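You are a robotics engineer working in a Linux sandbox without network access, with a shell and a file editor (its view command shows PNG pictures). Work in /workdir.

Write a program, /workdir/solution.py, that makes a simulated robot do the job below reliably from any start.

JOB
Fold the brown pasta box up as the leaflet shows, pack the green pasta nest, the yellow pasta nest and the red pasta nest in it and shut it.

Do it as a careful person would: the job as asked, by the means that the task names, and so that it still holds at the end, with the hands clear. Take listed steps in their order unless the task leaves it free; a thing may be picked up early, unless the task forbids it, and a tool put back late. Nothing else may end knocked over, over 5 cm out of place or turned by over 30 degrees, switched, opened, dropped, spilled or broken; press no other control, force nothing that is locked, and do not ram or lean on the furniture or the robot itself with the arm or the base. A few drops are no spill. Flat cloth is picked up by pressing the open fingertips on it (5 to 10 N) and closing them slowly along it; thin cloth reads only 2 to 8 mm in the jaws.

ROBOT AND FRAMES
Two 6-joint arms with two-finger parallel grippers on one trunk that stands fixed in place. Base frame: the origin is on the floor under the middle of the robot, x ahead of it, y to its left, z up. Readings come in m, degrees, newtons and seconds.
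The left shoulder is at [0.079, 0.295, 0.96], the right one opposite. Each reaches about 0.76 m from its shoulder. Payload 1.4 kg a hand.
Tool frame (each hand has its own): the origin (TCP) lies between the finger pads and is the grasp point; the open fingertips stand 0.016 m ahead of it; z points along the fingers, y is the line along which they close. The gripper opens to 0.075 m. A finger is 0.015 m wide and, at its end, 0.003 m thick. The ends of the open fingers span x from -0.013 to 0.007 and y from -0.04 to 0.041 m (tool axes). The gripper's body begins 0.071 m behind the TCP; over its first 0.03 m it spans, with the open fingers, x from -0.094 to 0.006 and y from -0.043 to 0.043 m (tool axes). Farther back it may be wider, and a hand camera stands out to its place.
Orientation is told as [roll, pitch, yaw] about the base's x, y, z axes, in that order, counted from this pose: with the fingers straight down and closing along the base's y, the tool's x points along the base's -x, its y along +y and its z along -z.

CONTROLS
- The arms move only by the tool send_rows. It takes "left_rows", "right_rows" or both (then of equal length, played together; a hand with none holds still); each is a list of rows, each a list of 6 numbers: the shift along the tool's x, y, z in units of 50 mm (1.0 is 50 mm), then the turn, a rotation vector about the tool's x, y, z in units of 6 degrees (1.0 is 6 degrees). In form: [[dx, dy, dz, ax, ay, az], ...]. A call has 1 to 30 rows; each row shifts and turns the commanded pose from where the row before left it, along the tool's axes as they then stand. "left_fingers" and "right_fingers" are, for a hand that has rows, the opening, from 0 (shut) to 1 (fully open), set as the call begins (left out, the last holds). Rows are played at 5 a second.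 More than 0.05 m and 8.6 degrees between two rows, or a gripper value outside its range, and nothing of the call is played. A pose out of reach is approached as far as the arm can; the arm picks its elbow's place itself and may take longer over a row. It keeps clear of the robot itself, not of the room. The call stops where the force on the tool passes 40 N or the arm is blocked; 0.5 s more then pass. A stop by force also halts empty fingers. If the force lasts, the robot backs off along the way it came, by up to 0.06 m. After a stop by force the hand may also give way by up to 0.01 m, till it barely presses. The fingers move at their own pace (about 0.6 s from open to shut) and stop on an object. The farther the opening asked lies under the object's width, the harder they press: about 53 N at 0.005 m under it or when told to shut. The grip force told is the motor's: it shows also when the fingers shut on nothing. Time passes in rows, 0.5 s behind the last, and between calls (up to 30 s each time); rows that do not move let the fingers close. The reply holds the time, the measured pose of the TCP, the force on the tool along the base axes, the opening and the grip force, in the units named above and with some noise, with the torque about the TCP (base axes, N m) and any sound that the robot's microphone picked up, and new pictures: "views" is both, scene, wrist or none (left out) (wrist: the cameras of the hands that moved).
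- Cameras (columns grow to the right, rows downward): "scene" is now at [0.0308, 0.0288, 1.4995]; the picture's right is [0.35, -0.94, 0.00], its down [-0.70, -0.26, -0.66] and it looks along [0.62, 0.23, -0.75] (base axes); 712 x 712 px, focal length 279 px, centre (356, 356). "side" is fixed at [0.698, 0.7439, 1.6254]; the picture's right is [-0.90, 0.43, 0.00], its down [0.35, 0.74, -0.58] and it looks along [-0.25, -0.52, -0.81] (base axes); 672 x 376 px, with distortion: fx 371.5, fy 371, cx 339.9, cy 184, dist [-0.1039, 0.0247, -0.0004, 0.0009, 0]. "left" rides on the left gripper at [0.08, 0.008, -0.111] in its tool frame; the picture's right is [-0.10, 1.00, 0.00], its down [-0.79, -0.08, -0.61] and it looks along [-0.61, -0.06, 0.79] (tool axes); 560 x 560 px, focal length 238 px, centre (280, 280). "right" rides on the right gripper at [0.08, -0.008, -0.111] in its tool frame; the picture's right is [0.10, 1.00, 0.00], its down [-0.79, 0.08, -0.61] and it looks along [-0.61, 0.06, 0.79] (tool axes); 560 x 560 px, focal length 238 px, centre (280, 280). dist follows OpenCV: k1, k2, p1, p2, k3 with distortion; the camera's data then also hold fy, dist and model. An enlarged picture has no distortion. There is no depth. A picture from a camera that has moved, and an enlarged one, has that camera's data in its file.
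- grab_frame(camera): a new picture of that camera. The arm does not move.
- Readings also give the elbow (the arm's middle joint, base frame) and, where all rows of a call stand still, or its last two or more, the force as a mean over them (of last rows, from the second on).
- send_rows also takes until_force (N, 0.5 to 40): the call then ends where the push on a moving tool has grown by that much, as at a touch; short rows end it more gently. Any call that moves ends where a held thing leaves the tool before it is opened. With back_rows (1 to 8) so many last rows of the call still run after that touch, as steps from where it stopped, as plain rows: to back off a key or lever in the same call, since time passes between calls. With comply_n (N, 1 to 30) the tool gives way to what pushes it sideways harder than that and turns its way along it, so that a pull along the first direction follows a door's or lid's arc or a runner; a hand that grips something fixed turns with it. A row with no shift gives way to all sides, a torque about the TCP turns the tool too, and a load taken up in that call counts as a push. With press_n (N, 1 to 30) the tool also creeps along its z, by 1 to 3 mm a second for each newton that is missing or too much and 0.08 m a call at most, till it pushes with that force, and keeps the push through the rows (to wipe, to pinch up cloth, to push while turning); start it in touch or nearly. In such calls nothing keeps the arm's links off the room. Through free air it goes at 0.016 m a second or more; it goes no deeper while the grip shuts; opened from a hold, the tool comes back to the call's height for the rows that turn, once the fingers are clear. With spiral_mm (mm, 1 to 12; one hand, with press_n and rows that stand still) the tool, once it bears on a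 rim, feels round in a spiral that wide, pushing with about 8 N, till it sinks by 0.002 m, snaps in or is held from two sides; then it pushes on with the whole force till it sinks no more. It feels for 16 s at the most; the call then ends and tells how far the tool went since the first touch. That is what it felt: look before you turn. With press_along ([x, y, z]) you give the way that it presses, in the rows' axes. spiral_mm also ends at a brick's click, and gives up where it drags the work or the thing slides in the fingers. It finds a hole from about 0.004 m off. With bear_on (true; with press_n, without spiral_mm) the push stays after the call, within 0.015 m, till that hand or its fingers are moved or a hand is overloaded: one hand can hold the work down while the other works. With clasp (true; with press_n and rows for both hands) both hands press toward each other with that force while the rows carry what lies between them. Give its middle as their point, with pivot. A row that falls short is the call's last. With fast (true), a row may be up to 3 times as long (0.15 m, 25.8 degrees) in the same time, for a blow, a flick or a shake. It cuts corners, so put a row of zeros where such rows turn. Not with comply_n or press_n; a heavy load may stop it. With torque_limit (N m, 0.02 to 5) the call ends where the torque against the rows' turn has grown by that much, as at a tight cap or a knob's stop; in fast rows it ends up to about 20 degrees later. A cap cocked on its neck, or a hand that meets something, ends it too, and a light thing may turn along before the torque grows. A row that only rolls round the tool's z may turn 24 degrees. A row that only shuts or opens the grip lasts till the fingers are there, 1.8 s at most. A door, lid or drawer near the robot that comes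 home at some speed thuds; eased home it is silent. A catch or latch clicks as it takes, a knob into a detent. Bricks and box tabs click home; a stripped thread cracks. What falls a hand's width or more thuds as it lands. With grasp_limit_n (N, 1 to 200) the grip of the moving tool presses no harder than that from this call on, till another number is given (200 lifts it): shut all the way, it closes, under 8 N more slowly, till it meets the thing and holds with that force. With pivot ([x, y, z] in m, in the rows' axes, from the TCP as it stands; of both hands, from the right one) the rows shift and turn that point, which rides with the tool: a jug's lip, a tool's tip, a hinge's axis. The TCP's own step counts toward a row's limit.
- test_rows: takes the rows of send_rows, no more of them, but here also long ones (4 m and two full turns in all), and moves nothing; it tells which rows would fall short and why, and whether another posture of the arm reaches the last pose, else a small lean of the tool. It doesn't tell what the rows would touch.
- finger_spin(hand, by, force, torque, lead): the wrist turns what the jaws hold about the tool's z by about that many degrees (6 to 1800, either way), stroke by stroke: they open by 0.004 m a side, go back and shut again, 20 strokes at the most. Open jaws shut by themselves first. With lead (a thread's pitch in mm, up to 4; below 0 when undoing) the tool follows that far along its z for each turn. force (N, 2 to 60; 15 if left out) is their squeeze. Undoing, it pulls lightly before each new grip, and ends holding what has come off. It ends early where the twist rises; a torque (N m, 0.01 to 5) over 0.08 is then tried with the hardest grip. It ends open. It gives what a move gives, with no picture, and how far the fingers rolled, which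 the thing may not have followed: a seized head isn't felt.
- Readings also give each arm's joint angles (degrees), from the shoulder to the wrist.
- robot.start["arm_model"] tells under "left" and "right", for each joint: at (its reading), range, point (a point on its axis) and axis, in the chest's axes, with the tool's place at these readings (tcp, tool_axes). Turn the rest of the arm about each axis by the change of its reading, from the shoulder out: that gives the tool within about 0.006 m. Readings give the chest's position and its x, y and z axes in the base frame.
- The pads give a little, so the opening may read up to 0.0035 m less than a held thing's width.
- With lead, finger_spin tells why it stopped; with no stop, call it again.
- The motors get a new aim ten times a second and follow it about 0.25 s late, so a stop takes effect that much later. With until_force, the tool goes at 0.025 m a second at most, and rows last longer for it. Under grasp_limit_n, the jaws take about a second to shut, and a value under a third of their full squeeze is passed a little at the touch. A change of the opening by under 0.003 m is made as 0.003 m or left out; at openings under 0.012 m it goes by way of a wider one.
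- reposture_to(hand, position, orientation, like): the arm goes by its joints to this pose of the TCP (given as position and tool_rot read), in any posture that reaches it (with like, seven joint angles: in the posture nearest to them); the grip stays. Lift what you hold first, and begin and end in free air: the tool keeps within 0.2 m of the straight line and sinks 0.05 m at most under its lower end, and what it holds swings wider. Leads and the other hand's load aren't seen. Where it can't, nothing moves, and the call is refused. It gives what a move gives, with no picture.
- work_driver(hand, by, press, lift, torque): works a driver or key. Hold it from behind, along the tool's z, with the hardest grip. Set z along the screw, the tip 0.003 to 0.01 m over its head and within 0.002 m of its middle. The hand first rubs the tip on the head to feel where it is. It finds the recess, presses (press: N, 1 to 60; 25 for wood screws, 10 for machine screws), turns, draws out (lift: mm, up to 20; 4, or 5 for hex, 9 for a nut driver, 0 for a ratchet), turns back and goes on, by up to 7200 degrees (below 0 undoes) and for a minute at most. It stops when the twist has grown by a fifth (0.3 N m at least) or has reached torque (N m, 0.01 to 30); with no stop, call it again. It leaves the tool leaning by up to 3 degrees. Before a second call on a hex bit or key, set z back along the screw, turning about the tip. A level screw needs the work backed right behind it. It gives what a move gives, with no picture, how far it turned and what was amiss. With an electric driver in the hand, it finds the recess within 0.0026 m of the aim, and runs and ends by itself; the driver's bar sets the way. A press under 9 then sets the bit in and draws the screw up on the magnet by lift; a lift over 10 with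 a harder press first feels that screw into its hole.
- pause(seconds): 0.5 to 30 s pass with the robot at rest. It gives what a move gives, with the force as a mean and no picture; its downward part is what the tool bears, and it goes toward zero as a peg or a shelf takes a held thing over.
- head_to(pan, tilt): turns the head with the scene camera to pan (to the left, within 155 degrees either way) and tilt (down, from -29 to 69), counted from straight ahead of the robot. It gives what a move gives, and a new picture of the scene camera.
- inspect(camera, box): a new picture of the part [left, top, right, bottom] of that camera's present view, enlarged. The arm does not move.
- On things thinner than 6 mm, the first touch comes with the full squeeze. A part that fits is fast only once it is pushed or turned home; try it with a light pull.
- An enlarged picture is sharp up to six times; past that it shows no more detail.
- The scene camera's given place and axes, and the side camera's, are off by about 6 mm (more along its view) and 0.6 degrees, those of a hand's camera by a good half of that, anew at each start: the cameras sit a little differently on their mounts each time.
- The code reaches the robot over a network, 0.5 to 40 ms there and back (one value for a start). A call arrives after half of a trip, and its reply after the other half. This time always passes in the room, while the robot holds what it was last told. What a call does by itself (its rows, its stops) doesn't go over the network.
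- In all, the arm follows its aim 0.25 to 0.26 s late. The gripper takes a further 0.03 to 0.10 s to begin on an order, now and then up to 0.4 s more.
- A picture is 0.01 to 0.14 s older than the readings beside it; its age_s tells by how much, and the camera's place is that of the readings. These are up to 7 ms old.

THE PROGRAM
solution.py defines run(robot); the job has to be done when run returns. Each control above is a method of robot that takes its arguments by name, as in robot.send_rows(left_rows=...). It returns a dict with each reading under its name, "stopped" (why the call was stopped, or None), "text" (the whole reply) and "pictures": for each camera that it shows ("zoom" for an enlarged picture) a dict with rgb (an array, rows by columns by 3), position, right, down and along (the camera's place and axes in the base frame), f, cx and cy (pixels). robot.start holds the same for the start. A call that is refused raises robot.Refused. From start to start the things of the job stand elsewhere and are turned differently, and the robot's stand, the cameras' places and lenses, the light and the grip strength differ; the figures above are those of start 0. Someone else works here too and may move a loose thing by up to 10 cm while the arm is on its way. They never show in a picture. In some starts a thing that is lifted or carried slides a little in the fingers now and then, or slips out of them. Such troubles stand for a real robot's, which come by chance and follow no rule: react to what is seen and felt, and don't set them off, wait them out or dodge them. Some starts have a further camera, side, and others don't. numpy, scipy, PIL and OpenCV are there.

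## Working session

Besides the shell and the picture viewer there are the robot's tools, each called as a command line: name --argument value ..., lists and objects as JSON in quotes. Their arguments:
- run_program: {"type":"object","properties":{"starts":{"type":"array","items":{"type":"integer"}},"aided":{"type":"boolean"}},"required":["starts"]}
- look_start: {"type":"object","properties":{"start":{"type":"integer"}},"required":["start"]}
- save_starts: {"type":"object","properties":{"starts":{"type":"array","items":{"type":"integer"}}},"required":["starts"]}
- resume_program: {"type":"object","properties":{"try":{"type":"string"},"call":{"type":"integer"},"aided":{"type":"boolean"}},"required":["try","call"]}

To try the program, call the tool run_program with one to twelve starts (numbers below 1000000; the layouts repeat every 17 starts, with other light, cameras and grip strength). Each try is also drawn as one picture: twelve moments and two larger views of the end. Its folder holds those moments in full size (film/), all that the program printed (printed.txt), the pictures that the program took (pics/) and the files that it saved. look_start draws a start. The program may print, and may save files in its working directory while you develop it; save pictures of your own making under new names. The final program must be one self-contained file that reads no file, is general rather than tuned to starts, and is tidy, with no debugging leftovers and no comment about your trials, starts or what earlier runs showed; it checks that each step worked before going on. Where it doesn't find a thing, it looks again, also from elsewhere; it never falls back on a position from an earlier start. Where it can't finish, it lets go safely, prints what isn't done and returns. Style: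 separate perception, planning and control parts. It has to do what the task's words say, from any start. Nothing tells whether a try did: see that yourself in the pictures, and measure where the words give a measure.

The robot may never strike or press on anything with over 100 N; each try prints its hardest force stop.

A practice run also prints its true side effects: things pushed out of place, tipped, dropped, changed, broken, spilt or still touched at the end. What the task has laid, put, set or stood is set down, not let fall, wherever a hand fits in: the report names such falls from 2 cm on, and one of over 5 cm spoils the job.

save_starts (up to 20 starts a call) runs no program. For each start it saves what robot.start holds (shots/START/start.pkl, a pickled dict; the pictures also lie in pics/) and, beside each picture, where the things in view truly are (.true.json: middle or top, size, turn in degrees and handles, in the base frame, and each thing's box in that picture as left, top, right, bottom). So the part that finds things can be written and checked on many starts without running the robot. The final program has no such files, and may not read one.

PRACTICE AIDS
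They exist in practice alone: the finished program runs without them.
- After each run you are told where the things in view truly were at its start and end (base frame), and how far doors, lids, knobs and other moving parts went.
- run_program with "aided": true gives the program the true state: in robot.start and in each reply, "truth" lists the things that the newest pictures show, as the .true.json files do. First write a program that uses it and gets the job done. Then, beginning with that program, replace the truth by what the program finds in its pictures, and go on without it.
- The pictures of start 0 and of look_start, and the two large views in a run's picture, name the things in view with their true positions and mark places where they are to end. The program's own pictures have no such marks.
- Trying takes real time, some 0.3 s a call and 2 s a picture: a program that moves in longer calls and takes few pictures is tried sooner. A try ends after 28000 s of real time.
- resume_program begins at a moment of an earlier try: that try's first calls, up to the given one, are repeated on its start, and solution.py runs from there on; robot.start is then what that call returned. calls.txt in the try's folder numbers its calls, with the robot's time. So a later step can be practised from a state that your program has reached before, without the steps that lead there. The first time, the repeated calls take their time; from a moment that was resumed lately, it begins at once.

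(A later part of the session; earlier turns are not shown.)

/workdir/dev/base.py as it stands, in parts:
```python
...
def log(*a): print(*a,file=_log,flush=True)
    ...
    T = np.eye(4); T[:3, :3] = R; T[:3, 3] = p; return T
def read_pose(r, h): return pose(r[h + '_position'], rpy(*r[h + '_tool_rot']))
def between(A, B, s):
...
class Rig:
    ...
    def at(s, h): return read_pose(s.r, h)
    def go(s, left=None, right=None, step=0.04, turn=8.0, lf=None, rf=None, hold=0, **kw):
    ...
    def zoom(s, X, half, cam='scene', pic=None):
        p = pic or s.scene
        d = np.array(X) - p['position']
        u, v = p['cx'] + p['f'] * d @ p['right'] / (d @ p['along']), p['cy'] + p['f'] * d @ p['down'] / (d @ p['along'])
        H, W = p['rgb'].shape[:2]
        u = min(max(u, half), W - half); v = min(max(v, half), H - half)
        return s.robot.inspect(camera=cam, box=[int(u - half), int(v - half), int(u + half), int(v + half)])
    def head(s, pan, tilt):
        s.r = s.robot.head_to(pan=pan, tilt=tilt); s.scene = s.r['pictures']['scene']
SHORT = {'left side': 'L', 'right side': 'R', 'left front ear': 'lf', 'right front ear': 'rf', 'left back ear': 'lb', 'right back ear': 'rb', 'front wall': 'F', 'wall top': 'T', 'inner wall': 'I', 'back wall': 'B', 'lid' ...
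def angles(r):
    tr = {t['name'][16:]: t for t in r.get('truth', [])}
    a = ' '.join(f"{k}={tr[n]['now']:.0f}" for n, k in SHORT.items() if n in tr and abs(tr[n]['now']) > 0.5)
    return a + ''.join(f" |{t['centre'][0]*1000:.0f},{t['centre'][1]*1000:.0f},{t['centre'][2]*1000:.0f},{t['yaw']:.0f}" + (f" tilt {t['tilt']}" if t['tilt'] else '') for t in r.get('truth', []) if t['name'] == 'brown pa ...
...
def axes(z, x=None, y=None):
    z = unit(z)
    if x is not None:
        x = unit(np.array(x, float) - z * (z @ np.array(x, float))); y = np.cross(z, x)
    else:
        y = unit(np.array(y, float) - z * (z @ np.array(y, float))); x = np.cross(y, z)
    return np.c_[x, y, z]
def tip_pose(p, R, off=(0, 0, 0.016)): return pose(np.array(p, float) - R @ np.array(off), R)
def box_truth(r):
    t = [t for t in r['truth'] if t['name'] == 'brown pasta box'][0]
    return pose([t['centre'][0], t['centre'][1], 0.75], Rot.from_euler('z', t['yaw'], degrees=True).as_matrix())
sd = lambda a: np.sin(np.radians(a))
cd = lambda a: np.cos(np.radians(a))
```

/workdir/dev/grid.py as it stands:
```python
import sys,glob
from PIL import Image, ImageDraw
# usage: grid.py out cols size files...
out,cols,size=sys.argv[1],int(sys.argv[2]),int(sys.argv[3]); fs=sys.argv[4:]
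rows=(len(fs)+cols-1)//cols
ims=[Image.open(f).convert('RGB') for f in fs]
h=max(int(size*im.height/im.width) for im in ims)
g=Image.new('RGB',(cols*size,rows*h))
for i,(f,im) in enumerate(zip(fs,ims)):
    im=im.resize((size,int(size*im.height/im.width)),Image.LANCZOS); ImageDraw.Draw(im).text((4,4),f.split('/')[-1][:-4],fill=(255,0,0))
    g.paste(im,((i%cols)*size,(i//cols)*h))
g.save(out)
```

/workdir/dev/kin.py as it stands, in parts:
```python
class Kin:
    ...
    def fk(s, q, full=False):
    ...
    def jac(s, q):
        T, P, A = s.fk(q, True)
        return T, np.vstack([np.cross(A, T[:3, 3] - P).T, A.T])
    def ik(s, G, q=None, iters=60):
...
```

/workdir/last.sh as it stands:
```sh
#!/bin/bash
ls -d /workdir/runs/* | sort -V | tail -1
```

run_program --starts '[9]' --aided true

```text
start 9: the program ran to its end; ended at 37 s after 30 calls; force stops 0; side effects: pasta box is still touched; picture: runs/009_start9/film.png
truly, at the start (base frame, m): brown pasta box middle [0.392, 0.069, 0.751], turned 45.0 degrees; green pasta nest middle [0.655, -0.325, 0.771], turned 47.0 degrees; brown pasta box inside top [0.391, 0.07, 0.753], turned 45.0 degrees; yellow pasta nest middle [0.589, -0.264, 0.771], turned 97.0 degrees; red pasta nest middle [0.523, -0.202, 0.771], turned 147.0 degrees; brown pasta box left back ear middle [0.24, 0.058, 0.751], turned to 0.0 degrees (shut 90.0, open 0.0); brown pasta box left side middle [0.31, -0.013, 0.751], turned to 0.0 degrees (shut 90.0, open 0.0); brown pasta box back wall middle [0.321, 0.14, 0.751], turned to -0.0 degrees (shut 90.0, open 0.0); brown pasta box left lid wing middle [0.177, 0.135, 0.751], turned to 0.0 degrees (shut 90.0, open 0.0); brown pasta box lid middle [0.253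, 0.208, 0.751], turned to 0.0 degrees (shut 90.0, open 0.0); brown pasta box left front ear middle [0.383, -0.085, 0.751], turned to -0.0 degrees (shut 90.0, open 0.0); brown pasta box front wall middle [0.464, -0.002, 0.751], turned to -0.0 degrees (shut 90.0, open 0.0); pasta board middle [0.589, -0.264, 0.754], turned 47.0 degrees; brown pasta box right back ear middle [0.403, 0.221, 0.751], turned to 0.0 degrees (shut 90.0, open 0.0); brown pasta box wall top middle [0.483, -0.022, 0.751], turned to -0.0 degrees (shut 90.0, open 0.0); brown pasta box lid flap middle [0.189, 0.272, 0.751], turned to 0.0 degrees (shut 90.0, open 0.0)
truly, at the end (base frame, m): brown pasta box middle [0.393, 0.069, 0.751], turned 45.0 degrees; green pasta nest middle [0.655, -0.325, 0.771], turned 47.0 degrees; brown pasta box inside top [0.392, 0.07, 0.753], turned 45.0 degrees; yellow pasta nest middle [0.589, -0.264, 0.771], turned 97.0 degrees; red pasta nest middle [0.523, -0.202, 0.771], turned 147.0 degrees; brown pasta box left side middle [0.311, -0.012, 0.752], turned to 0.0 degrees (shut 90.0, open 0.0); brown pasta box right side middle [0.475, 0.151, 0.752], turned to 0.0 degrees (shut 90.0, open 0.0); brown pasta box back wall middle [0.322, 0.141, 0.751], turned to 0.0 degrees (shut 90.0, open 0.0); brown pasta box front wall middle [0.464, -0.002, 0.752], turned to 0.0 degrees (shut 90.0, open 0.0); brown pasta box left back ear middle [0.24, 0.059, 0.752], turned to 0.0 degrees (shut 90.0, open 0.0); brown pasta box right back ear middle [0.404, 0.222, 0.752], turned to 0.0 degrees (shut 90.0, open 0.0); brown pasta box left front ear middle [0.383, -0.085, 0.752], turned to -0.0 degrees (shut 90.0, open 0.0); brown pasta box right front ear middle [0.547, 0.078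, 0.752], turned to 0.0 degrees (shut 90.0, open 0.0); brown pasta box wall top middle [0.483, -0.022, 0.752], turned to -0.0 degrees (shut 90.0, open 0.0); brown pasta box inner wall middle [0.502, -0.041, 0.752], turned to -0.0 degrees (shut 90.0, open 0.0); brown pasta box lid middle [0.254, 0.208, 0.752], turned to -0.0 degrees (shut 90.0, open 0.0)
truly, parts that move: brown pasta box left back ear turns from 90 (shut) to 0 (open) degrees: 0 at the start, 0 to 0 on the way, 0 at the end; brown pasta box left side turns from 90 (shut) to 0 (open) degrees: 0 at the start, 0 to 0 on the way, 0 at the end; brown pasta box back wall turns from 90 (shut) to 0 (open) degrees: -0 at the start, -0 to -0 on the way, 0 at the end; brown pasta box left lid wing turns from 90 (shut) to 0 (open) degrees: 0 at the start, 0 to 0 on the way, 0 at the end; brown pasta box lid turns from 90 (shut) to 0 (open) degrees: 0 at the start, 0 to 0 on the way, -0 at the end; brown pasta box left front ear turns from 90 (shut) to 0 (open) degrees: -0 at the start, -0 to -0 on the way, -0 at the end; brown pasta box front wall turns from 90 (shut) to 0 (open) degrees: -0 at the start, -0 to -0 on the way, 0 at the end; brown pasta box right back ear turns from 90 (shut) to 0 (open) degrees: 0 at the start, 0 to 0 on the way, 0 at the end
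```

```bash
cd /workdir; d=$(./last.sh); cat $d/log.txt | cut -c1-260;  python3 dev/grid.py /tmp/a.png 4 450 $d/pics/*zoom.png
```

```text
[[-0.117   0.9397 -0.3214]
 [ 0.9397  0.     -0.342 ]
 [-0.3214 -0.342  -0.883 ]]
above l tip=121.0,-4.2,27.7 d=0.5,1.5,1.0 F=-1,3,2  |392,69,751,45
above r tip=-34.7,2.0,17.3 d=0.1,2.0,2.3 F=-1,0,2  |392,69,751,45
hold r tip=-35.4,0.7,6.3 d=-0.6,0.7,5.3 F=-5,0,13  |392,69,751,45
touch0.000 l tip=120.6,-4.2,15.8 d=0.2,1.4,1.1 F=1,-0,2  |392,69,751,45
touch-0.003 l tip=121.1,-3.7,13.2 d=0.7,1.9,1.5 F=-2,1,2  |392,69,751,45
touch-0.006 l tip=121.2,-3.8,11.7 d=0.7,1.9,3.0 F=-1,1,5  |392,69,751,45
touch-0.009 l tip=120.7,-3.7,11.1 d=0.2,1.9,5.4 F=1,2,10  |392,69,751,45
x0.145 l tip=118.8,-3.9,11.0 d=8.3,1.7,0.2 F=7,-2,3  |392,69,751,45
x0.135 l tip=115.8,-4.7,9.1 d=15.3,1.0,-1.8 F=6,-1,4  |392,69,751,45
x0.125 l tip=107.5,-6.0,8.9 d=17.0,-0.4,-1.9 F=7,-1,3  |392,69,751,45
a5 l tip=103.6,-6.4,10.6 d=18.1,-0.8,-4.6 F=7,-3,-2 R=2 |392,69,751,45
a10 l tip=103.3,-6.3,13.4 d=19.1,-0.7,-5.7 F=9,-4,-4 R=6 |392,69,751,45
a15 l tip=103.0,-6.1,16.3 d=20.2,-0.4,-6.7 F=7,-1,-5 R=9 |392,69,751,45
a20 l tip=85.4,-5.4,24.1 d=4.2,0.2,-2.6 F=3,-3,-2  |392,69,751,45
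a30 l tip=80.0,-4.9,32.5 d=2.6,0.8,-1.3 F=2,-2,-2  |393,69,751,45
a45 l tip=73.1,-4.7,41.1 d=2.5,1.0,-2.0 F=3,-4,-1  |393,69,751,45
a60 l tip=68.8,-5.0,44.4 d=3.0,0.7,-1.5 F=3,-4,-1  |393,69,751,45
a75 l tip=56.9,-3.7,48.3 d=0.8,1.9,-1.6 F=4,-4,-1  |393,69,751,45
a90 l tip=52.6,-3.4,49.9 d=6.1,2.2,-1.5 F=6,-2,-0  |393,69,751,45
a105 l tip=52.6,-4.1,50.1 d=15.1,1.5,0.1 F=12,1,6  |393,69,751,45
a120 l tip=53.5,-6.6,48.8 d=23.7,-0.9,2.8 F=18,3,11  |393,69,751,45
a135 l tip=54.5,-11.5,44.9 d=30.6,-5.8,5.2 F=22,4,17  |393,69,751,45
back l tip=86.1,-5.7,55.3 d=0.7,-0.1,0.6 F=-3,4,1  |393,69,751,45
 |393,69,751,45
```

View /tmp/a.png

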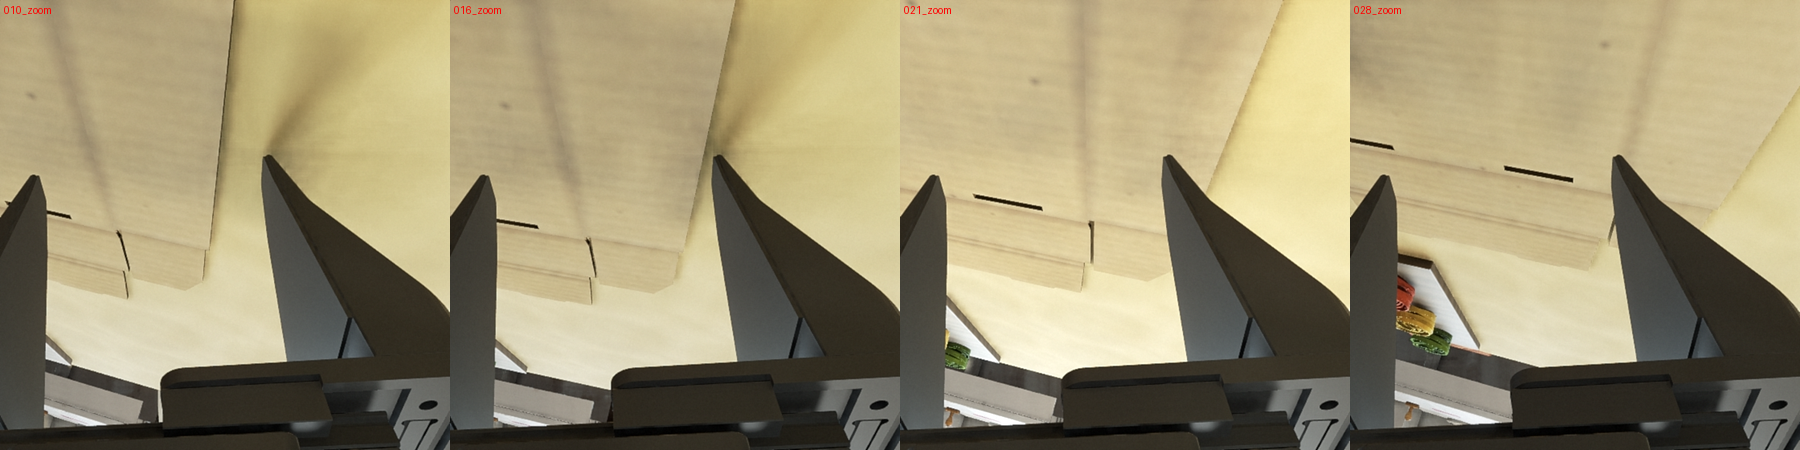

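```bash
cd /workdir; d=$(./last.sh); cat > /tmp/t.py <<'EOF'
import sys
exec(open('dev/base.py').read()); exec(open('dev/kin.py').read())
s=pickle.load(open('shots/9/start.pkl','rb'))
K={h:Kin(s,h) for h in ('left','right')}
X=[];Y=[]
for f in ('008_start9','009_start9'):
 D=pickle.load(open('runs/'+f+'/data.pkl','rb'))
 for cmd,r in D:
  for h in ['left','right']:
    k=K[h]; qm=np.radians(np.array(r[h+'_joint angles'])[[0,1,3,4,5,6]])
    q,_=k.ik(read_pose(r,h),qm); qc,_=k.ik(cmd[h],q); T,J=k.jac(q)
    tau=J.T@np.r_[r[h+'_contact_force'],r[h+'_torque']]
    X.append(q-qc);Y.append(tau)
    if h=='left' and np.abs(q-qc).max()>0.015: print(np.degrees(q-qc).round(2),tau.round(2),r[h+'_contact_force'],r[h+'_torque'])
X=np.array(X);Y=np.array(Y)
for j in range(6): print(j,np.polyfit(X[:,j],Y[:,j],1),np.corrcoef(X[:,j],Y[:,j])[0,1])
EOF
python3 /tmp/t.py $d
```

```text
[-0.05 -0.53 -0.04  0.87  0.1   0.11] [-0.38 -2.8  -0.4   0.34 -0.08  0.03] [-4.3, 2.0, 8.6] [0.07, 0.02, -0.03]
[-0.11 -0.9  -0.06  1.27 -0.1   0.14] [-0.49 -4.69  0.4   1.19 -0.31  0.12] [-11.2, 4.0, 15.9] [0.04, -0.13, -0.05]
[-0.39 -0.09 -0.34 -0.09  1.24 -0.81] [-2.23 -2.87 -1.74 -0.61  0.64 -0.28] [0.8, 5.0, 6.5] [0.0, -0.06, -0.08]
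[-0.29 -0.14 -0.02 -1.15  2.03 -0.91] [-1.19 -0.87 -1.67 -0.89  0.55 -0.23] [4.5, 1.5, 0.2] [0.13, 0.02, 0.0]
[-0.28  0.11 -0.24 -1.5   2.48 -1.07] [-1.95 -1.12 -1.49 -0.74  0.76 -0.25] [3.7, 3.4, 1.3] [0.07, 0.0, 0.01]
[-0.59  0.27 -0.36 -1.92  2.78 -1.64] [-2.8  -0.85 -1.85 -1.01  1.05 -0.41] [6.0, 4.9, -0.2] [0.01, 0.0, -0.09]
[-0.47  0.48 -0.37 -2.47  3.87 -1.98] [-2.81  0.47 -1.1  -0.76  1.12 -0.42] [6.3, 4.8, -3.4] [0.03, -0.03, -0.08]
[-0.51  0.4  -0.31 -2.44  3.84 -2.02] [-2.31  0.59 -1.79 -1.23  1.04 -0.4 ] [8.6, 2.8, -4.9] [0.09, -0.06, -0.01]
[ 0.02 -0.86  0.16  0.81  0.49  0.1 ] [-0.64 -3.95 -1.77  0.24  0.02  0.06] [-0.9, 1.7, 9.6] [0.29, -0.21, 0.05]
[-0.37 -0.53  0.48 -0.78  1.52 -0.79] [-2.35 -2.32 -2.65 -1.37  0.76 -0.28] [6.2, 3.4, 2.9] [0.11, -0.14, 0.04]
[-0.47 -0.24  0.01 -1.15  3.03 -1.19] [-2.44 -2.67 -2.48 -1.06  0.89 -0.29] [4.9, 4.1, 4.3] [0.21, -0.2, 0.02]
[-0.44 -0.17 -0.18 -1.32  3.39 -1.3 ] [-2.44 -2.32 -2.56 -1.28  1.04 -0.34] [5.8, 3.7, 3.1] [0.3, -0.23, 0.03]
[-0.47 -0.07  0.3  -2.24  3.52 -1.67] [-2.23 -0.37 -1.87 -1.48  0.9  -0.36] [7.2, 2.8, -1.9] [0.03, -0.01, -0.03]
[-0.42 -0.06  0.49 -2.6   3.95 -1.73] [-2.75  0.26 -1.9  -1.8   1.16 -0.43] [8.8, 3.4, -4.0] [0.02, -0.01, -0.01]
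[-0.47  0.12  0.35 -2.57  4.15 -1.88] [-2.69  1.24 -0.41 -0.96  1.16 -0.39] [5.4, 4.6, -4.8] [-0.03, -0.02, -0.03]
[-0.08  0.08  0.22 -0.7   0.93 -0.69] [-0.43 -0.1  -1.16 -1.01  0.31 -0.22] [4.1, -0.5, -1.6] [0.08, -0.07, -0.06]
[-0.46 -0.06  0.18 -0.12  0.82 -1.16] [-2.05 -0.49 -1.52 -1.    0.48 -0.25] [6.1, 2.7, -0.2] [-0.22, 0.23, -0.11]
[-0.97 -0.27 -0.22 -0.13  1.95 -2.28] [-4.57 -2.6  -2.56 -0.76  0.69 -0.47] [7.9, 9.2, 5.8] [-0.64, 0.56, -0.35]
[-1.29 -0.75 -0.39 -0.6   3.22 -3.33] [-7.2  -4.49 -3.7  -0.74  1.12 -0.75] [10.6, 15.5, 10.9] [-0.96, 0.89, -0.61]
[-1.57 -1.1  -0.45 -1.73  3.91 -3.83] [-8.6  -6.87 -5.34 -0.95  0.97 -0.77] [12.8, 18.3, 16.9] [-1.29, 1.27, -0.78]
0 [309.7634   0.1597] 0.9738247442772827
1 [287.9841  -0.7312] 0.8972682668986228
2 [105.3031  -1.1085] 0.5020341171116066
3 [20.9487 -0.3567] 0.6638874240724048
4 [17.4563 -0.0325] 0.9174445891879155
5 [12.7825 -0.0062] 0.9614391250615887
```

```bash
cd /workdir
cat >> dev/kin.py <<'EOF'
KP = np.array([310, 300, 300, 20, 18, 12.0])
FRIC = np.array([1.0, 1.5, 1.5, 0.12, 0.1, 0.1])
def point_jac(k, q, off):
    T, P, A = k.fk(q, True)
    return np.cross(A, (T @ [*off, 1])[:3] - P).T
def joints(g, h):
    return g.kin[h].ik(g.at(h), np.radians(np.array(g.r[h + '_joint angles'])[[0, 1, 3, 4, 5, 6]]))[0]
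def loaded(g, h, T, F, off):
    k = g.kin[h]; q, e = k.ik(T, joints(g, h))
    if e > 1e-3: log('IK miss', h, round(e, 4), np.degrees(q).round())
    return k.fk(q + point_jac(k, q, off).T @ F / KP)
def felt(g, h, off):
    k = g.kin[h]; q = joints(g, h); qc, _ = k.ik(g.cmd[h], q)
    return np.linalg.lstsq(point_jac(k, q, off).T / FRIC[:, None], KP * (qc - q) / FRIC, rcond=None)[0]
class Lab(Rig):
    def __init__(s, robot, model=None):
        Rig.__init__(s, robot)
        s.kin = {h: Kin(model or robot.start, h) for h in ('left', 'right')}
        s.off = {h: (0, 0, 0.016) for h in s.kin}; s.R = {}
    def tip(s, h): return (np.linalg.inv(s.B) @ s.at(h) @ [*s.off[h], 1])[:3]
    def P(s, h, p, F=(0, 0, 0), R=None):
        return loaded(s, h, s.B @ tip_pose(p, s.R[h] if R is None else R, s.off[h]), s.B[:3, :3] @ F, s.off[h])
    def say(s, tag, *hs):
        f = lambda v, k=1: ','.join(f'{x:.{k}f}' for x in v)
        log(tag, *[f"{h[0]} tip={f(s.tip(h)*1000)} F={f(s.B[:3,:3].T@felt(s,h,s.off[h]))}" for h in hs], angles(s.r))
    def touch(s, h, x, y, z=0.008):
        while True:
            s.go(**{h: s.P(h, [x, y, z])}, step=0.005)
            if s.tip(h)[2] - z > 0.004: return s.tip(h)[2] + 0.0008
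            z -= 0.003
EOF
cat > dev/e1.py <<'EOF'
def run(robot):
    g=Lab(robot); B=g.B=box_truth(robot.start); say=g.say
    g.head(10,58)
    g.R['left']=Rot.from_euler('y',15,degrees=True).as_matrix()@axes([0,-sd(20),-cd(20)],x=[0,1,0])
    g.R['right']=axes([sd(30),0,-cd(30)],x=[-1,0,0])
    g.off={'left':(0.006,0.0375,0.016),'right':(0.006,0,0.016)}
    L=lambda p,F=(0,0,0): g.P('left',p,F); R=lambda p,F=(0,0,0): g.P('right',p,F)
    g.go(left=L([0.155,0,0.1]),right=R([-0.07,0,0.1]),lf=1,rf=0)
    g.go(left=L([0.155,0,0.012]),right=R([-0.07,0,0.012]),step=0.02); say('above','left','right')
    zr=g.touch('right',-0.07,0)
    g.go(right=R([-0.07,0,zr],[5,0,-20]),step=0.005); say('hold','right')
    z0=g.touch('left',0.155,0); say('touch','left')
    g.go(left=L([0.155,0,z0+0.002]))
    for x in (0.145,0.137):
        g.go(left=L([x,0,z0],[-2,0,0]),step=0.005); say(f'x{x}','left')
    N=14
    g.go(left=L([0.137,0,z0],[-N,0,0]),step=0.005); say(f'push','left','right')
    x0=g.tip('left')[0]-0.05
    for a in (3,6,9,12,15,20,25,30,40,50,60,75,90,105,120,135):
        n=N*np.interp(a,[0,20,45],[1,1,0]); t=np.interp(a,[0,10],[0,3]); r=np.interp(a,[25,60],[0.05,0.035])
        g.go(left=L([x0+r*cd(a),0,z0+r*sd(a)],[-n*cd(a)-t*sd(a),0,-n*sd(a)+t*cd(a)]),step=0.005); say(f'a{a}','left')
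    g.go(left=L([0.12,0,0.04]),hold=2,step=0.01); say('back','left')
    log(angles(robot.pause(seconds=10)))
EOF
cat dev/base.py dev/kin.py dev/e1.py > solution.py
```

```text
(no output)
```

run_program --starts '[9]' --aided true

```text
start 9: the program ran to its end; ended at 47 s after 37 calls; force stops 1, the hardest at 40 N; side effects: pasta box is still touched; picture: runs/010_start9/film.png
truly, at the start (base frame, m): brown pasta box middle [0.392, 0.069, 0.751], turned 45.0 degrees; green pasta nest middle [0.655, -0.325, 0.771], turned 47.0 degrees; brown pasta box inside top [0.391, 0.07, 0.753], turned 45.0 degrees; yellow pasta nest middle [0.589, -0.264, 0.771], turned 97.0 degrees; red pasta nest middle [0.523, -0.202, 0.771], turned 147.0 degrees; brown pasta box left back ear middle [0.24, 0.058, 0.751], turned to 0.0 degrees (shut 90.0, open 0.0); brown pasta box left side middle [0.31, -0.013, 0.751], turned to 0.0 degrees (shut 90.0, open 0.0); brown pasta box back wall middle [0.321, 0.14, 0.751], turned to -0.0 degrees (shut 90.0, open 0.0); brown pasta box left lid wing middle [0.177, 0.135, 0.751], turned to 0.0 degrees (shut 90.0, open 0.0); brown pasta box lid middle [0.253, 0.208, 0.751], turned to 0.0 degrees (shut 90.0, open 0.0); brown pasta box left front ear middle [0.383, -0.085, 0.751], turned to -0.0 degrees (shut 90.0, open 0.0); brown pasta box front wall middle [0.464, -0.002, 0.751], turned to -0.0 degrees (shut 90.0, open 0.0); pasta board middle [0.589, -0.264, 0.754], turned 47.0 degrees; brown pasta box right back ear middle [0.403, 0.221, 0.751], turned to 0.0 degrees (shut 90.0, open 0.0); brown pasta box wall top middle [0.483, -0.022, 0.751], turned to -0.0 degrees (shut 90.0, open 0.0); brown pasta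 box lid flap middle [0.189, 0.272, 0.751], turned to 0.0 degrees (shut 90.0, open 0.0)
truly, at the end (base frame, m): brown pasta box middle [0.393, 0.068, 0.751], turned 45.0 degrees; green pasta nest middle [0.655, -0.325, 0.771], turned 47.0 degrees; brown pasta box inside top [0.392, 0.07, 0.753], turned 45.0 degrees; yellow pasta nest middle [0.589, -0.264, 0.771], turned 97.0 degrees; red pasta nest middle [0.523, -0.202, 0.771], turned 147.0 degrees; brown pasta box left side middle [0.311, -0.013, 0.752], turned to 1.0 degrees (shut 90.0, open 0.0); brown pasta box right side middle [0.475, 0.15, 0.752], turned to 2.2 degrees (shut 90.0, open 0.0); brown pasta box left back ear middle [0.24, 0.058, 0.752], turned to 0.0 degrees (shut 90.0, open 0.0); brown pasta box left front ear middle [0.383, -0.086, 0.752], turned to 0.0 degrees (shut 90.0, open 0.0); brown pasta box back wall middle [0.322, 0.14, 0.751], turned to 0.0 degrees (shut 90.0, open 0.0); brown pasta box right back ear middle [0.404, 0.221, 0.752], turned to -0.0 degrees (shut 90.0, open 0.0); brown pasta box right front ear middle [0.547, 0.077, 0.752], turned to -0.0 degrees (shut 90.0, open 0.0); brown pasta box front wall middle [0.464, -0.003, 0.752], turned to 0.1 degrees (shut 90.0, open 0.0); brown pasta box wall top middle [0.483, -0.022, 0.752], turned to -0.0 degrees (shut 90.0, open 0.0); brown pasta box inner wall middle [0.502, -0.041, 0.752], turned to -0.0 degrees (shut 90.0, open 0.0); brown pasta box left lid wing middle [0.178, 0.135, 0.752], turned to 0.1 degrees (shut 90.0, open 0.0)
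truly, parts that move: brown pasta box left back ear turns from 90 (shut) to 0 (open) degrees: 0 at the start, 0 to 0 on the way, 0 at the end; brown pasta box left side turns from 90 (shut) to 0 (open) degrees: 0 at the start, 0 to 1 on the way, 1 at the end; brown pasta box back wall turns from 90 (shut) to 0 (open) degrees: -0 at the start, -0 to 0.3 on the way, 0 at the end; brown pasta box left lid wing turns from 90 (shut) to 0 (open) degrees: 0 at the start, 0 to 0.1 on the way, 0.1 at the end; brown pasta box lid turns from 90 (shut) to 0 (open) degrees: 0 at the start, 0 to 0 on the way, 0 at the end; brown pasta box left front ear turns from 90 (shut) to 0 (open) degrees: -0 at the start, -0 to -0 on the way, 0 at the end; brown pasta box front wall turns from 90 (shut) to 0 (open) degrees: -0 at the start, -0 to 0.1 on the way, 0.1 at the end; brown pasta box right back ear turns from 90 (shut) to 0 (open) degrees: 0 at the start, 0 to 0 on the way, -0 at the end
```

```bash
cd /workdir; d=$(./last.sh); cat $d/log.txt | cut -c1-260
```

```text
above l tip=155.5,1.8,13.0 F=-0.1,-1.0,-2.1 r tip=-70.2,1.5,13.9 F=2.8,-0.5,-5.4  |392,69,751,45
hold r tip=-71.6,0.7,1.9 F=3.4,-0.2,-16.0  |392,69,751,45
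touch l tip=155.6,1.2,-4.5 F=0.1,-2.5,-8.5  |393,69,751,45
x0.145 l tip=148.6,0.4,-3.3 F=-2.9,-0.7,-0.7  |393,69,751,45
x0.137 l tip=144.4,-0.1,-3.6 F=-4.5,-0.7,0.3  |393,69,751,45
push l tip=136.7,1.2,-3.9 F=-14.6,-0.5,0.3 r tip=-71.4,0.4,1.9 F=3.2,-0.1,-15.7  |393,69,751,45
a3 l tip=136.8,1.3,-3.8 F=-14.8,0.1,4.2  |393,69,751,45
a6 l tip=136.8,0.9,-2.6 F=-14.9,0.5,6.5 R=1 |393,69,751,45
a9 l tip=136.7,1.1,-0.1 F=-15.1,0.3,6.7 R=4 |393,69,751,45
a12 l tip=136.4,1.0,2.1 F=-15.1,0.6,6.9 R=7 |393,69,751,45
a15 l tip=136.3,0.8,4.4 F=-15.3,0.8,6.5 R=9 |393,69,751,45
a20 l tip=135.7,1.2,7.4 F=-15.5,1.0,6.9 R=13 |393,69,752,45
a25 l tip=135.6,1.1,12.5 F=-13.4,0.5,5.4 L=1 R=16 |393,69,753,45 tilt 1
a30 l tip=135.8,0.7,15.3 F=-11.3,0.3,5.8 L=1 R=18 |393,69,753,45 tilt 1
STOP stopped in row 2 (right hand): the force on the tool passed its limit at 40 N (the readings are from after the []
a40 l tip=135.5,0.2,17.2 F=0.0,0.0,0.0 L=1 R=2 |393,69,751,45
a50 l tip=105.9,1.7,26.0 F=0.2,0.2,1.8 L=1 R=2 |393,69,751,45
a60 l tip=95.8,3.0,26.2 F=0.2,0.4,1.4 L=1 R=2 |393,69,751,45
a75 l tip=87.4,2.6,28.9 F=0.5,-0.1,1.3 L=1 R=2 |393,69,751,45
a90 l tip=76.3,5.1,29.6 F=0.7,0.3,1.1 L=1 R=2 |393,69,751,45
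a105 l tip=67.6,5.1,28.4 F=0.8,0.1,0.2 L=1 R=2 |393,69,751,45
a120 l tip=62.3,5.1,24.3 F=0.4,0.2,0.3 L=1 R=2 |393,69,751,45
a135 l tip=63.0,5.1,20.7 F=-1.4,-1.0,-4.0 L=1 R=2 |393,68,751,45
back l tip=121.4,-0.1,40.3 F=0.2,-0.5,-1.0 L=1 R=2 |393,68,751,45
L=1 R=2 |393,68,751,45
```

```bash
cd /workdir; cat > dev/e1.py <<'EOF'
def run(robot):
    g=Lab(robot); B=g.B=box_truth(robot.start); say=g.say
    g.head(10,58)
    g.R['left']=Rot.from_euler('y',25,degrees=True).as_matrix()@axes([0,-sd(15),-cd(15)],x=[0,1,0])
    g.R['right']=axes([sd(35),0,-cd(35)],x=[-1,0,0])
    g.off={'left':(0.006,0.0,0.016),'right':(0.006,0,0.016)}
    L=lambda p,F=(0,0,0): g.P('left',p,F); R=lambda p,F=(0,0,0): g.P('right',p,F)
    g.go(left=L([0.155,0,0.1]),right=R([0.01,0,0.1]),lf=0,rf=0)
    g.go(left=L([0.155,0,0.012]),right=R([0.01,0,0.012]),step=0.02); say('above','left','right')
    zr=g.touch('right',0.01,0)
    g.go(right=R([0.01,0,zr],[5,0,-18]),step=0.005); say('hold','right')
    z0=g.touch('left',0.155,0); say('touch','left')
    g.go(left=L([0.155,0,z0+0.002]))
    for x in (0.139,):
        g.go(left=L([x,0,z0],[-2,0,0]),step=0.005); say(f'x{x}','left')
    N=13
    g.go(left=L([0.139,0,z0],[-N,0,0]),step=0.005); say(f'push','left','right')
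    x0=g.tip('left')[0]-0.05
    def arc(a,r,n,t): return L([x0+r*cd(a),0,z0+r*sd(a)],[-n*cd(a)-t*sd(a),0,-n*sd(a)+t*cd(a)])
    for a in (5,10,15,20,25,30,35,40,45):
        g.go(left=arc(a,0.05,N,6),step=0.005); say(f'a{a}','left','right')
    g.go(left=[arc(35,0.05,N,3),arc(30,0.05,3,0),arc(30,0.065,0,0)],step=0.005); say('off','left')
    g.go(left=L([0.16,0,z0+0.003]),step=0.01)
    g.go(left=L([0.13,0,z0+0.004]),step=0.01); say('under','left')
    for a in (30,45,60,75,90):
        g.go(left=arc(a-8,0.04,0,6),step=0.005); say(f'a{a}','left')
    for top in (90,100,110,120,130,140):
        g.go(left=arc(top-4,0.04,0,7),step=0.005); say(f'top{top}','left')
        g.go(left=[arc(top-25,0.04,0,0),arc(top-50,0.04,0,0)],step=0.005); say('   rel','left')
    log(angles(robot.pause(seconds=10)))
    log(angles(robot.pause(seconds=30)))
    g.zoom(B[:3,3],110)
EOF
cat dev/base.py dev/kin.py dev/e1.py > solution.py
```

```text
(no output)
```

run_program --starts '[9]' --aided true

```text
start 9: the program ran to its end; ended at 108 s after 48 calls; force stops 0; side effects: pasta box is still touched; picture: runs/011_start9/film.png
truly, at the start (base frame, m): brown pasta box middle [0.392, 0.069, 0.751], turned 45.0 degrees; green pasta nest middle [0.655, -0.325, 0.771], turned 47.0 degrees; brown pasta box inside top [0.391, 0.07, 0.753], turned 45.0 degrees; yellow pasta nest middle [0.589, -0.264, 0.771], turned 97.0 degrees; red pasta nest middle [0.523, -0.202, 0.771], turned 147.0 degrees; brown pasta box left back ear middle [0.24, 0.058, 0.751], turned to 0.0 degrees (shut 90.0, open 0.0); brown pasta box left side middle [0.31, -0.013, 0.751], turned to 0.0 degrees (shut 90.0, open 0.0); brown pasta box back wall middle [0.321, 0.14, 0.751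], turned to -0.0 degrees (shut 90.0, open 0.0); brown pasta box left lid wing middle [0.177, 0.135, 0.751], turned to 0.0 degrees (shut 90.0, open 0.0); brown pasta box lid middle [0.253, 0.208, 0.751], turned to 0.0 degrees (shut 90.0, open 0.0); brown pasta box left front ear middle [0.383, -0.085, 0.751], turned to -0.0 degrees (shut 90.0, open 0.0); brown pasta box front wall middle [0.464, -0.002, 0.751], turned to -0.0 degrees (shut 90.0, open 0.0); pasta board middle [0.589, -0.264, 0.754], turned 47.0 degrees; brown pasta box right back ear middle [0.403, 0.221, 0.751], turned to 0.0 degrees (shut 90.0, open 0.0); brown pasta box wall top middle [0.483, -0.022, 0.751], turned to -0.0 degrees (shut 90.0, open 0.0); brown pasta box lid flap middle [0.189, 0.272, 0.751], turned to 0.0 degrees (shut 90.0, open 0.0)
truly, at the end (base frame, m): brown pasta box middle [0.395, 0.071, 0.751], turned 45.0 degrees; green pasta nest middle [0.655, -0.325, 0.771], turned 47.0 degrees; brown pasta box inside top [0.393, 0.072, 0.753], turned 45.0 degrees; yellow pasta nest middle [0.589, -0.264, 0.771], turned 97.0 degrees; red pasta nest middle [0.523, -0.202, 0.771], turned 147.0 degrees; brown pasta box right side middle [0.477, 0.152, 0.752], turned to 1.2 degrees (shut 90.0, open 0.0); brown pasta box back wall middle [0.324, 0.143, 0.751], turned to 0.0 degrees (shut 90.0, open 0.0); brown pasta box front wall middle [0.465, -0.001, 0.751], turned to -0.0 degrees (shut 90.0, open 0.0); brown pasta box right front ear middle [0.549, 0.079, 0.752], turned to -0.0 degrees (shut 90.0, open 0.0); brown pasta box right back ear middle [0.406, 0.223, 0.752], turned to 0.0 degrees (shut 90.0, open 0.0); brown pasta box left side middle [0.312, -0.01, 0.751], turned to 0.0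 degrees (shut 90.0, open 0.0); brown pasta box wall top middle [0.485, -0.02, 0.751], turned to -0.0 degrees (shut 90.0, open 0.0); brown pasta box left back ear middle [0.242, 0.061, 0.752], turned to 0.0 degrees (shut 90.0, open 0.0); brown pasta box inner wall middle [0.504, -0.039, 0.751], turned to 0.0 degrees (shut 90.0, open 0.0); brown pasta box left front ear middle [0.384, -0.083, 0.752], turned to -0.0 degrees (shut 90.0, open 0.0); brown pasta box lid middle [0.257, 0.211, 0.751], turned to -0.0 degrees (shut 90.0, open 0.0)
truly, parts that move: brown pasta box left back ear turns from 90 (shut) to 0 (open) degrees: 0 at the start, 0 to 0 on the way, 0 at the end; brown pasta box left side turns from 90 (shut) to 0 (open) degrees: 0 at the start, 0 to 0 on the way, 0 at the end; brown pasta box back wall turns from 90 (shut) to 0 (open) degrees: -0 at the start, -0 to -0 on the way, 0 at the end; brown pasta box left lid wing turns from 90 (shut) to 0 (open) degrees: 0 at the start, 0 to 0 on the way, 0 at the end; brown pasta box lid turns from 90 (shut) to 0 (open) degrees: 0 at the start, 0 to 0 on the way, -0 at the end; brown pasta box left front ear turns from 90 (shut) to 0 (open) degrees: -0 at the start, -0 to -0 on the way, -0 at the end; brown pasta box front wall turns from 90 (shut) to 0 (open) degrees: -0 at the start, -0 to -0 on the way, -0 at the end; brown pasta box right back ear turns from 90 (shut) to 0 (open) degrees: 0 at the start, 0 to 0 on the way, 0 at the end
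```

```bash
cd /workdir; d=$(./last.sh); cat $d/log.txt | cut -c1-260
```

```text
above l tip=156.1,1.0,13.8 F=-1.0,-0.8,-2.1 r tip=10.3,1.4,14.0 F=2.8,-0.3,-4.0  |392,69,751,45
hold r tip=9.5,1.0,2.0 F=1.6,-0.1,-12.7  |393,70,751,45
touch l tip=154.8,0.8,0.6 F=-1.2,-1.5,-4.2  |393,70,751,45
x0.139 l tip=142.6,1.6,1.1 F=-3.4,-1.0,-1.3  |393,70,751,45
push l tip=138.7,0.5,1.1 F=-13.1,-0.0,1.3 r tip=9.6,0.8,2.0 F=1.6,0.0,-12.6  |393,70,751,45
a5 l tip=127.9,-0.3,10.8 F=-10.4,0.3,3.7 r tip=9.6,0.8,2.0 F=1.6,0.0,-12.6 R=1 |393,70,751,45
a10 l tip=98.0,7.2,24.1 F=0.0,-0.3,1.7 r tip=9.7,0.8,2.0 F=1.6,0.0,-12.5 R=1 |393,70,751,45
a15 l tip=97.3,7.7,26.8 F=-0.0,0.0,1.7 r tip=9.7,0.8,2.0 F=1.6,0.0,-12.5 R=1 |393,70,751,45
a20 l tip=96.3,8.3,29.7 F=-0.1,0.3,1.4 r tip=9.7,0.8,2.0 F=1.6,0.0,-12.5 R=1 |393,70,751,45
a25 l tip=95.0,7.5,33.3 F=-0.1,0.5,0.8 r tip=9.7,0.8,2.0 F=1.6,0.0,-12.5 R=1 |393,70,751,45
a30 l tip=92.9,8.2,34.9 F=0.9,0.2,1.7 r tip=9.7,0.8,2.0 F=1.6,0.0,-12.5 R=1 |393,70,751,45
a35 l tip=92.0,8.6,37.6 F=0.4,0.4,1.4 r tip=9.7,0.8,2.0 F=1.6,0.0,-12.5 R=1 |393,70,751,45
a40 l tip=91.6,8.7,39.1 F=0.2,0.2,-0.0 r tip=9.8,0.7,2.0 F=1.6,0.0,-12.5 R=1 |393,70,751,45
a45 l tip=89.4,9.6,41.6 F=0.3,0.2,-0.0 r tip=9.8,0.7,2.0 F=1.6,0.0,-12.5 R=1 |393,70,751,45
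off l tip=144.9,-0.4,35.1 F=-0.2,-0.2,-1.3 R=1 |394,70,751,45
under l tip=142.2,-2.0,0.9 F=-3.6,0.9,1.8  |394,70,751,45
a30 l tip=118.3,0.4,21.2 F=-0.3,0.2,1.8 R=1 |394,70,751,45
a45 l tip=108.5,2.9,30.8 F=0.0,-0.3,1.7 R=1 |394,70,751,45
a60 l tip=98.4,3.8,37.9 F=0.3,-0.2,2.2 R=1 |394,70,751,45
a75 l tip=88.1,5.6,43.1 F=-0.1,-0.6,1.3 R=1 |394,70,751,45
a90 l tip=78.7,5.4,44.7 F=-0.5,-0.1,0.7 R=1 |394,70,751,45
top90 l tip=73.7,6.3,44.9 F=-0.3,-0.5,1.1 R=1 |394,70,751,45
   rel l tip=119.4,-0.7,28.1 F=0.1,-0.6,-1.7 R=1 |394,70,751,45
top100 l tip=67.0,6.4,43.6 F=0.1,-0.5,1.7 R=1 |394,70,751,45
   rel l tip=113.5,-0.6,33.1 F=-0.1,0.3,-0.3 R=1 |394,70,751,45
top110 l tip=61.8,5.8,41.2 F=-0.1,-0.5,1.7 R=1 |394,70,751,45
   rel l tip=108.2,-1.1,37.7 F=-0.3,0.0,-1.0 R=1 |394,70,751,45
top120 l tip=56.5,6.8,36.1 F=0.5,0.1,3.1 R=1 |394,70,751,45
   rel l tip=101.8,-0.8,40.2 F=-0.1,-0.1,-0.5 R=1 |394,70,751,45
top130 l tip=54.4,6.0,31.3 F=-0.1,-0.5,1.8 R=1 |394,70,751,45
   rel l tip=95.4,-0.3,41.3 F=-0.2,0.6,-0.3 R=1 |394,70,751,45
top140 l tip=54.2,4.4,25.1 F=-1.1,0.0,1.4 R=1 |394,71,751,45
   rel l tip=87.5,-0.3,42.4 F=0.1,0.4,-0.2 R=1 |394,71,751,45
R=1 |394,71,751,45
R=1 |395,71,751,45
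```

```bash
cd /workdir
cat > /tmp/t.py <<'EOF'
exec(open('dev/base.py').read())
import cv2
from PIL import Image
def proj(p,X):
    d=X-p['position']; z=d@p['along']; x=d@p['right']/z; y=d@p['down']/z
    if 'dist' in p:
        r2=x*x+y*y; k=1+p['dist'][0]*r2+p['dist'][1]*r2*r2; x=x*k; y=y*k
    return p['cx']+p['f']*x, p['cy']+p['f']*y
G=np.zeros((3*500,6*330,3),np.uint8)
for i in range(17):
    s=pickle.load(open(f'shots/{i}/start.pkl','rb'))
    t=json.load(open(f'shots/{i}/pics/000_side.true.json'))['things']
    B=box_truth({'truth':t})
    xs,ys=np.meshgrid(np.linspace(-0.5,0.49,330),np.linspace(0.75,-0.747,500))
    X=np.stack([xs,ys,0*xs,1+0*xs],-1)@B.T
    p=s['pictures']['side']; u,v=proj(p,X[...,:3])
    im=cv2.remap(p['rgb'],u.astype('f4'),v.astype('f4'),1)
    Bi=np.linalg.inv(B)
    for q,c in (([0.06,0.3,0.75,1],(255,0,0)),([0.06,-0.3,0.75,1],(0,255,0))):
        a=Bi@q; cv2.circle(im,(int((a[0]+0.5)/0.003),int((0.75-a[1])/0.003)),5,c,-1); cv2.circle(im,(int((a[0]+0.5)/0.003),int((0.75-a[1])/0.003)),int(0.49/0.003),c,1)
    cv2.putText(im,str(i),(5,25),0,0.8,(255,255,255),2)
    G[(i//6)*500:(i//6+1)*500,(i%6)*330:(i%6+1)*330]=im
Image.fromarray(G).save('/tmp/a.png')
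EOF
python3 /tmp/t.py
```

```text
(no output)
```

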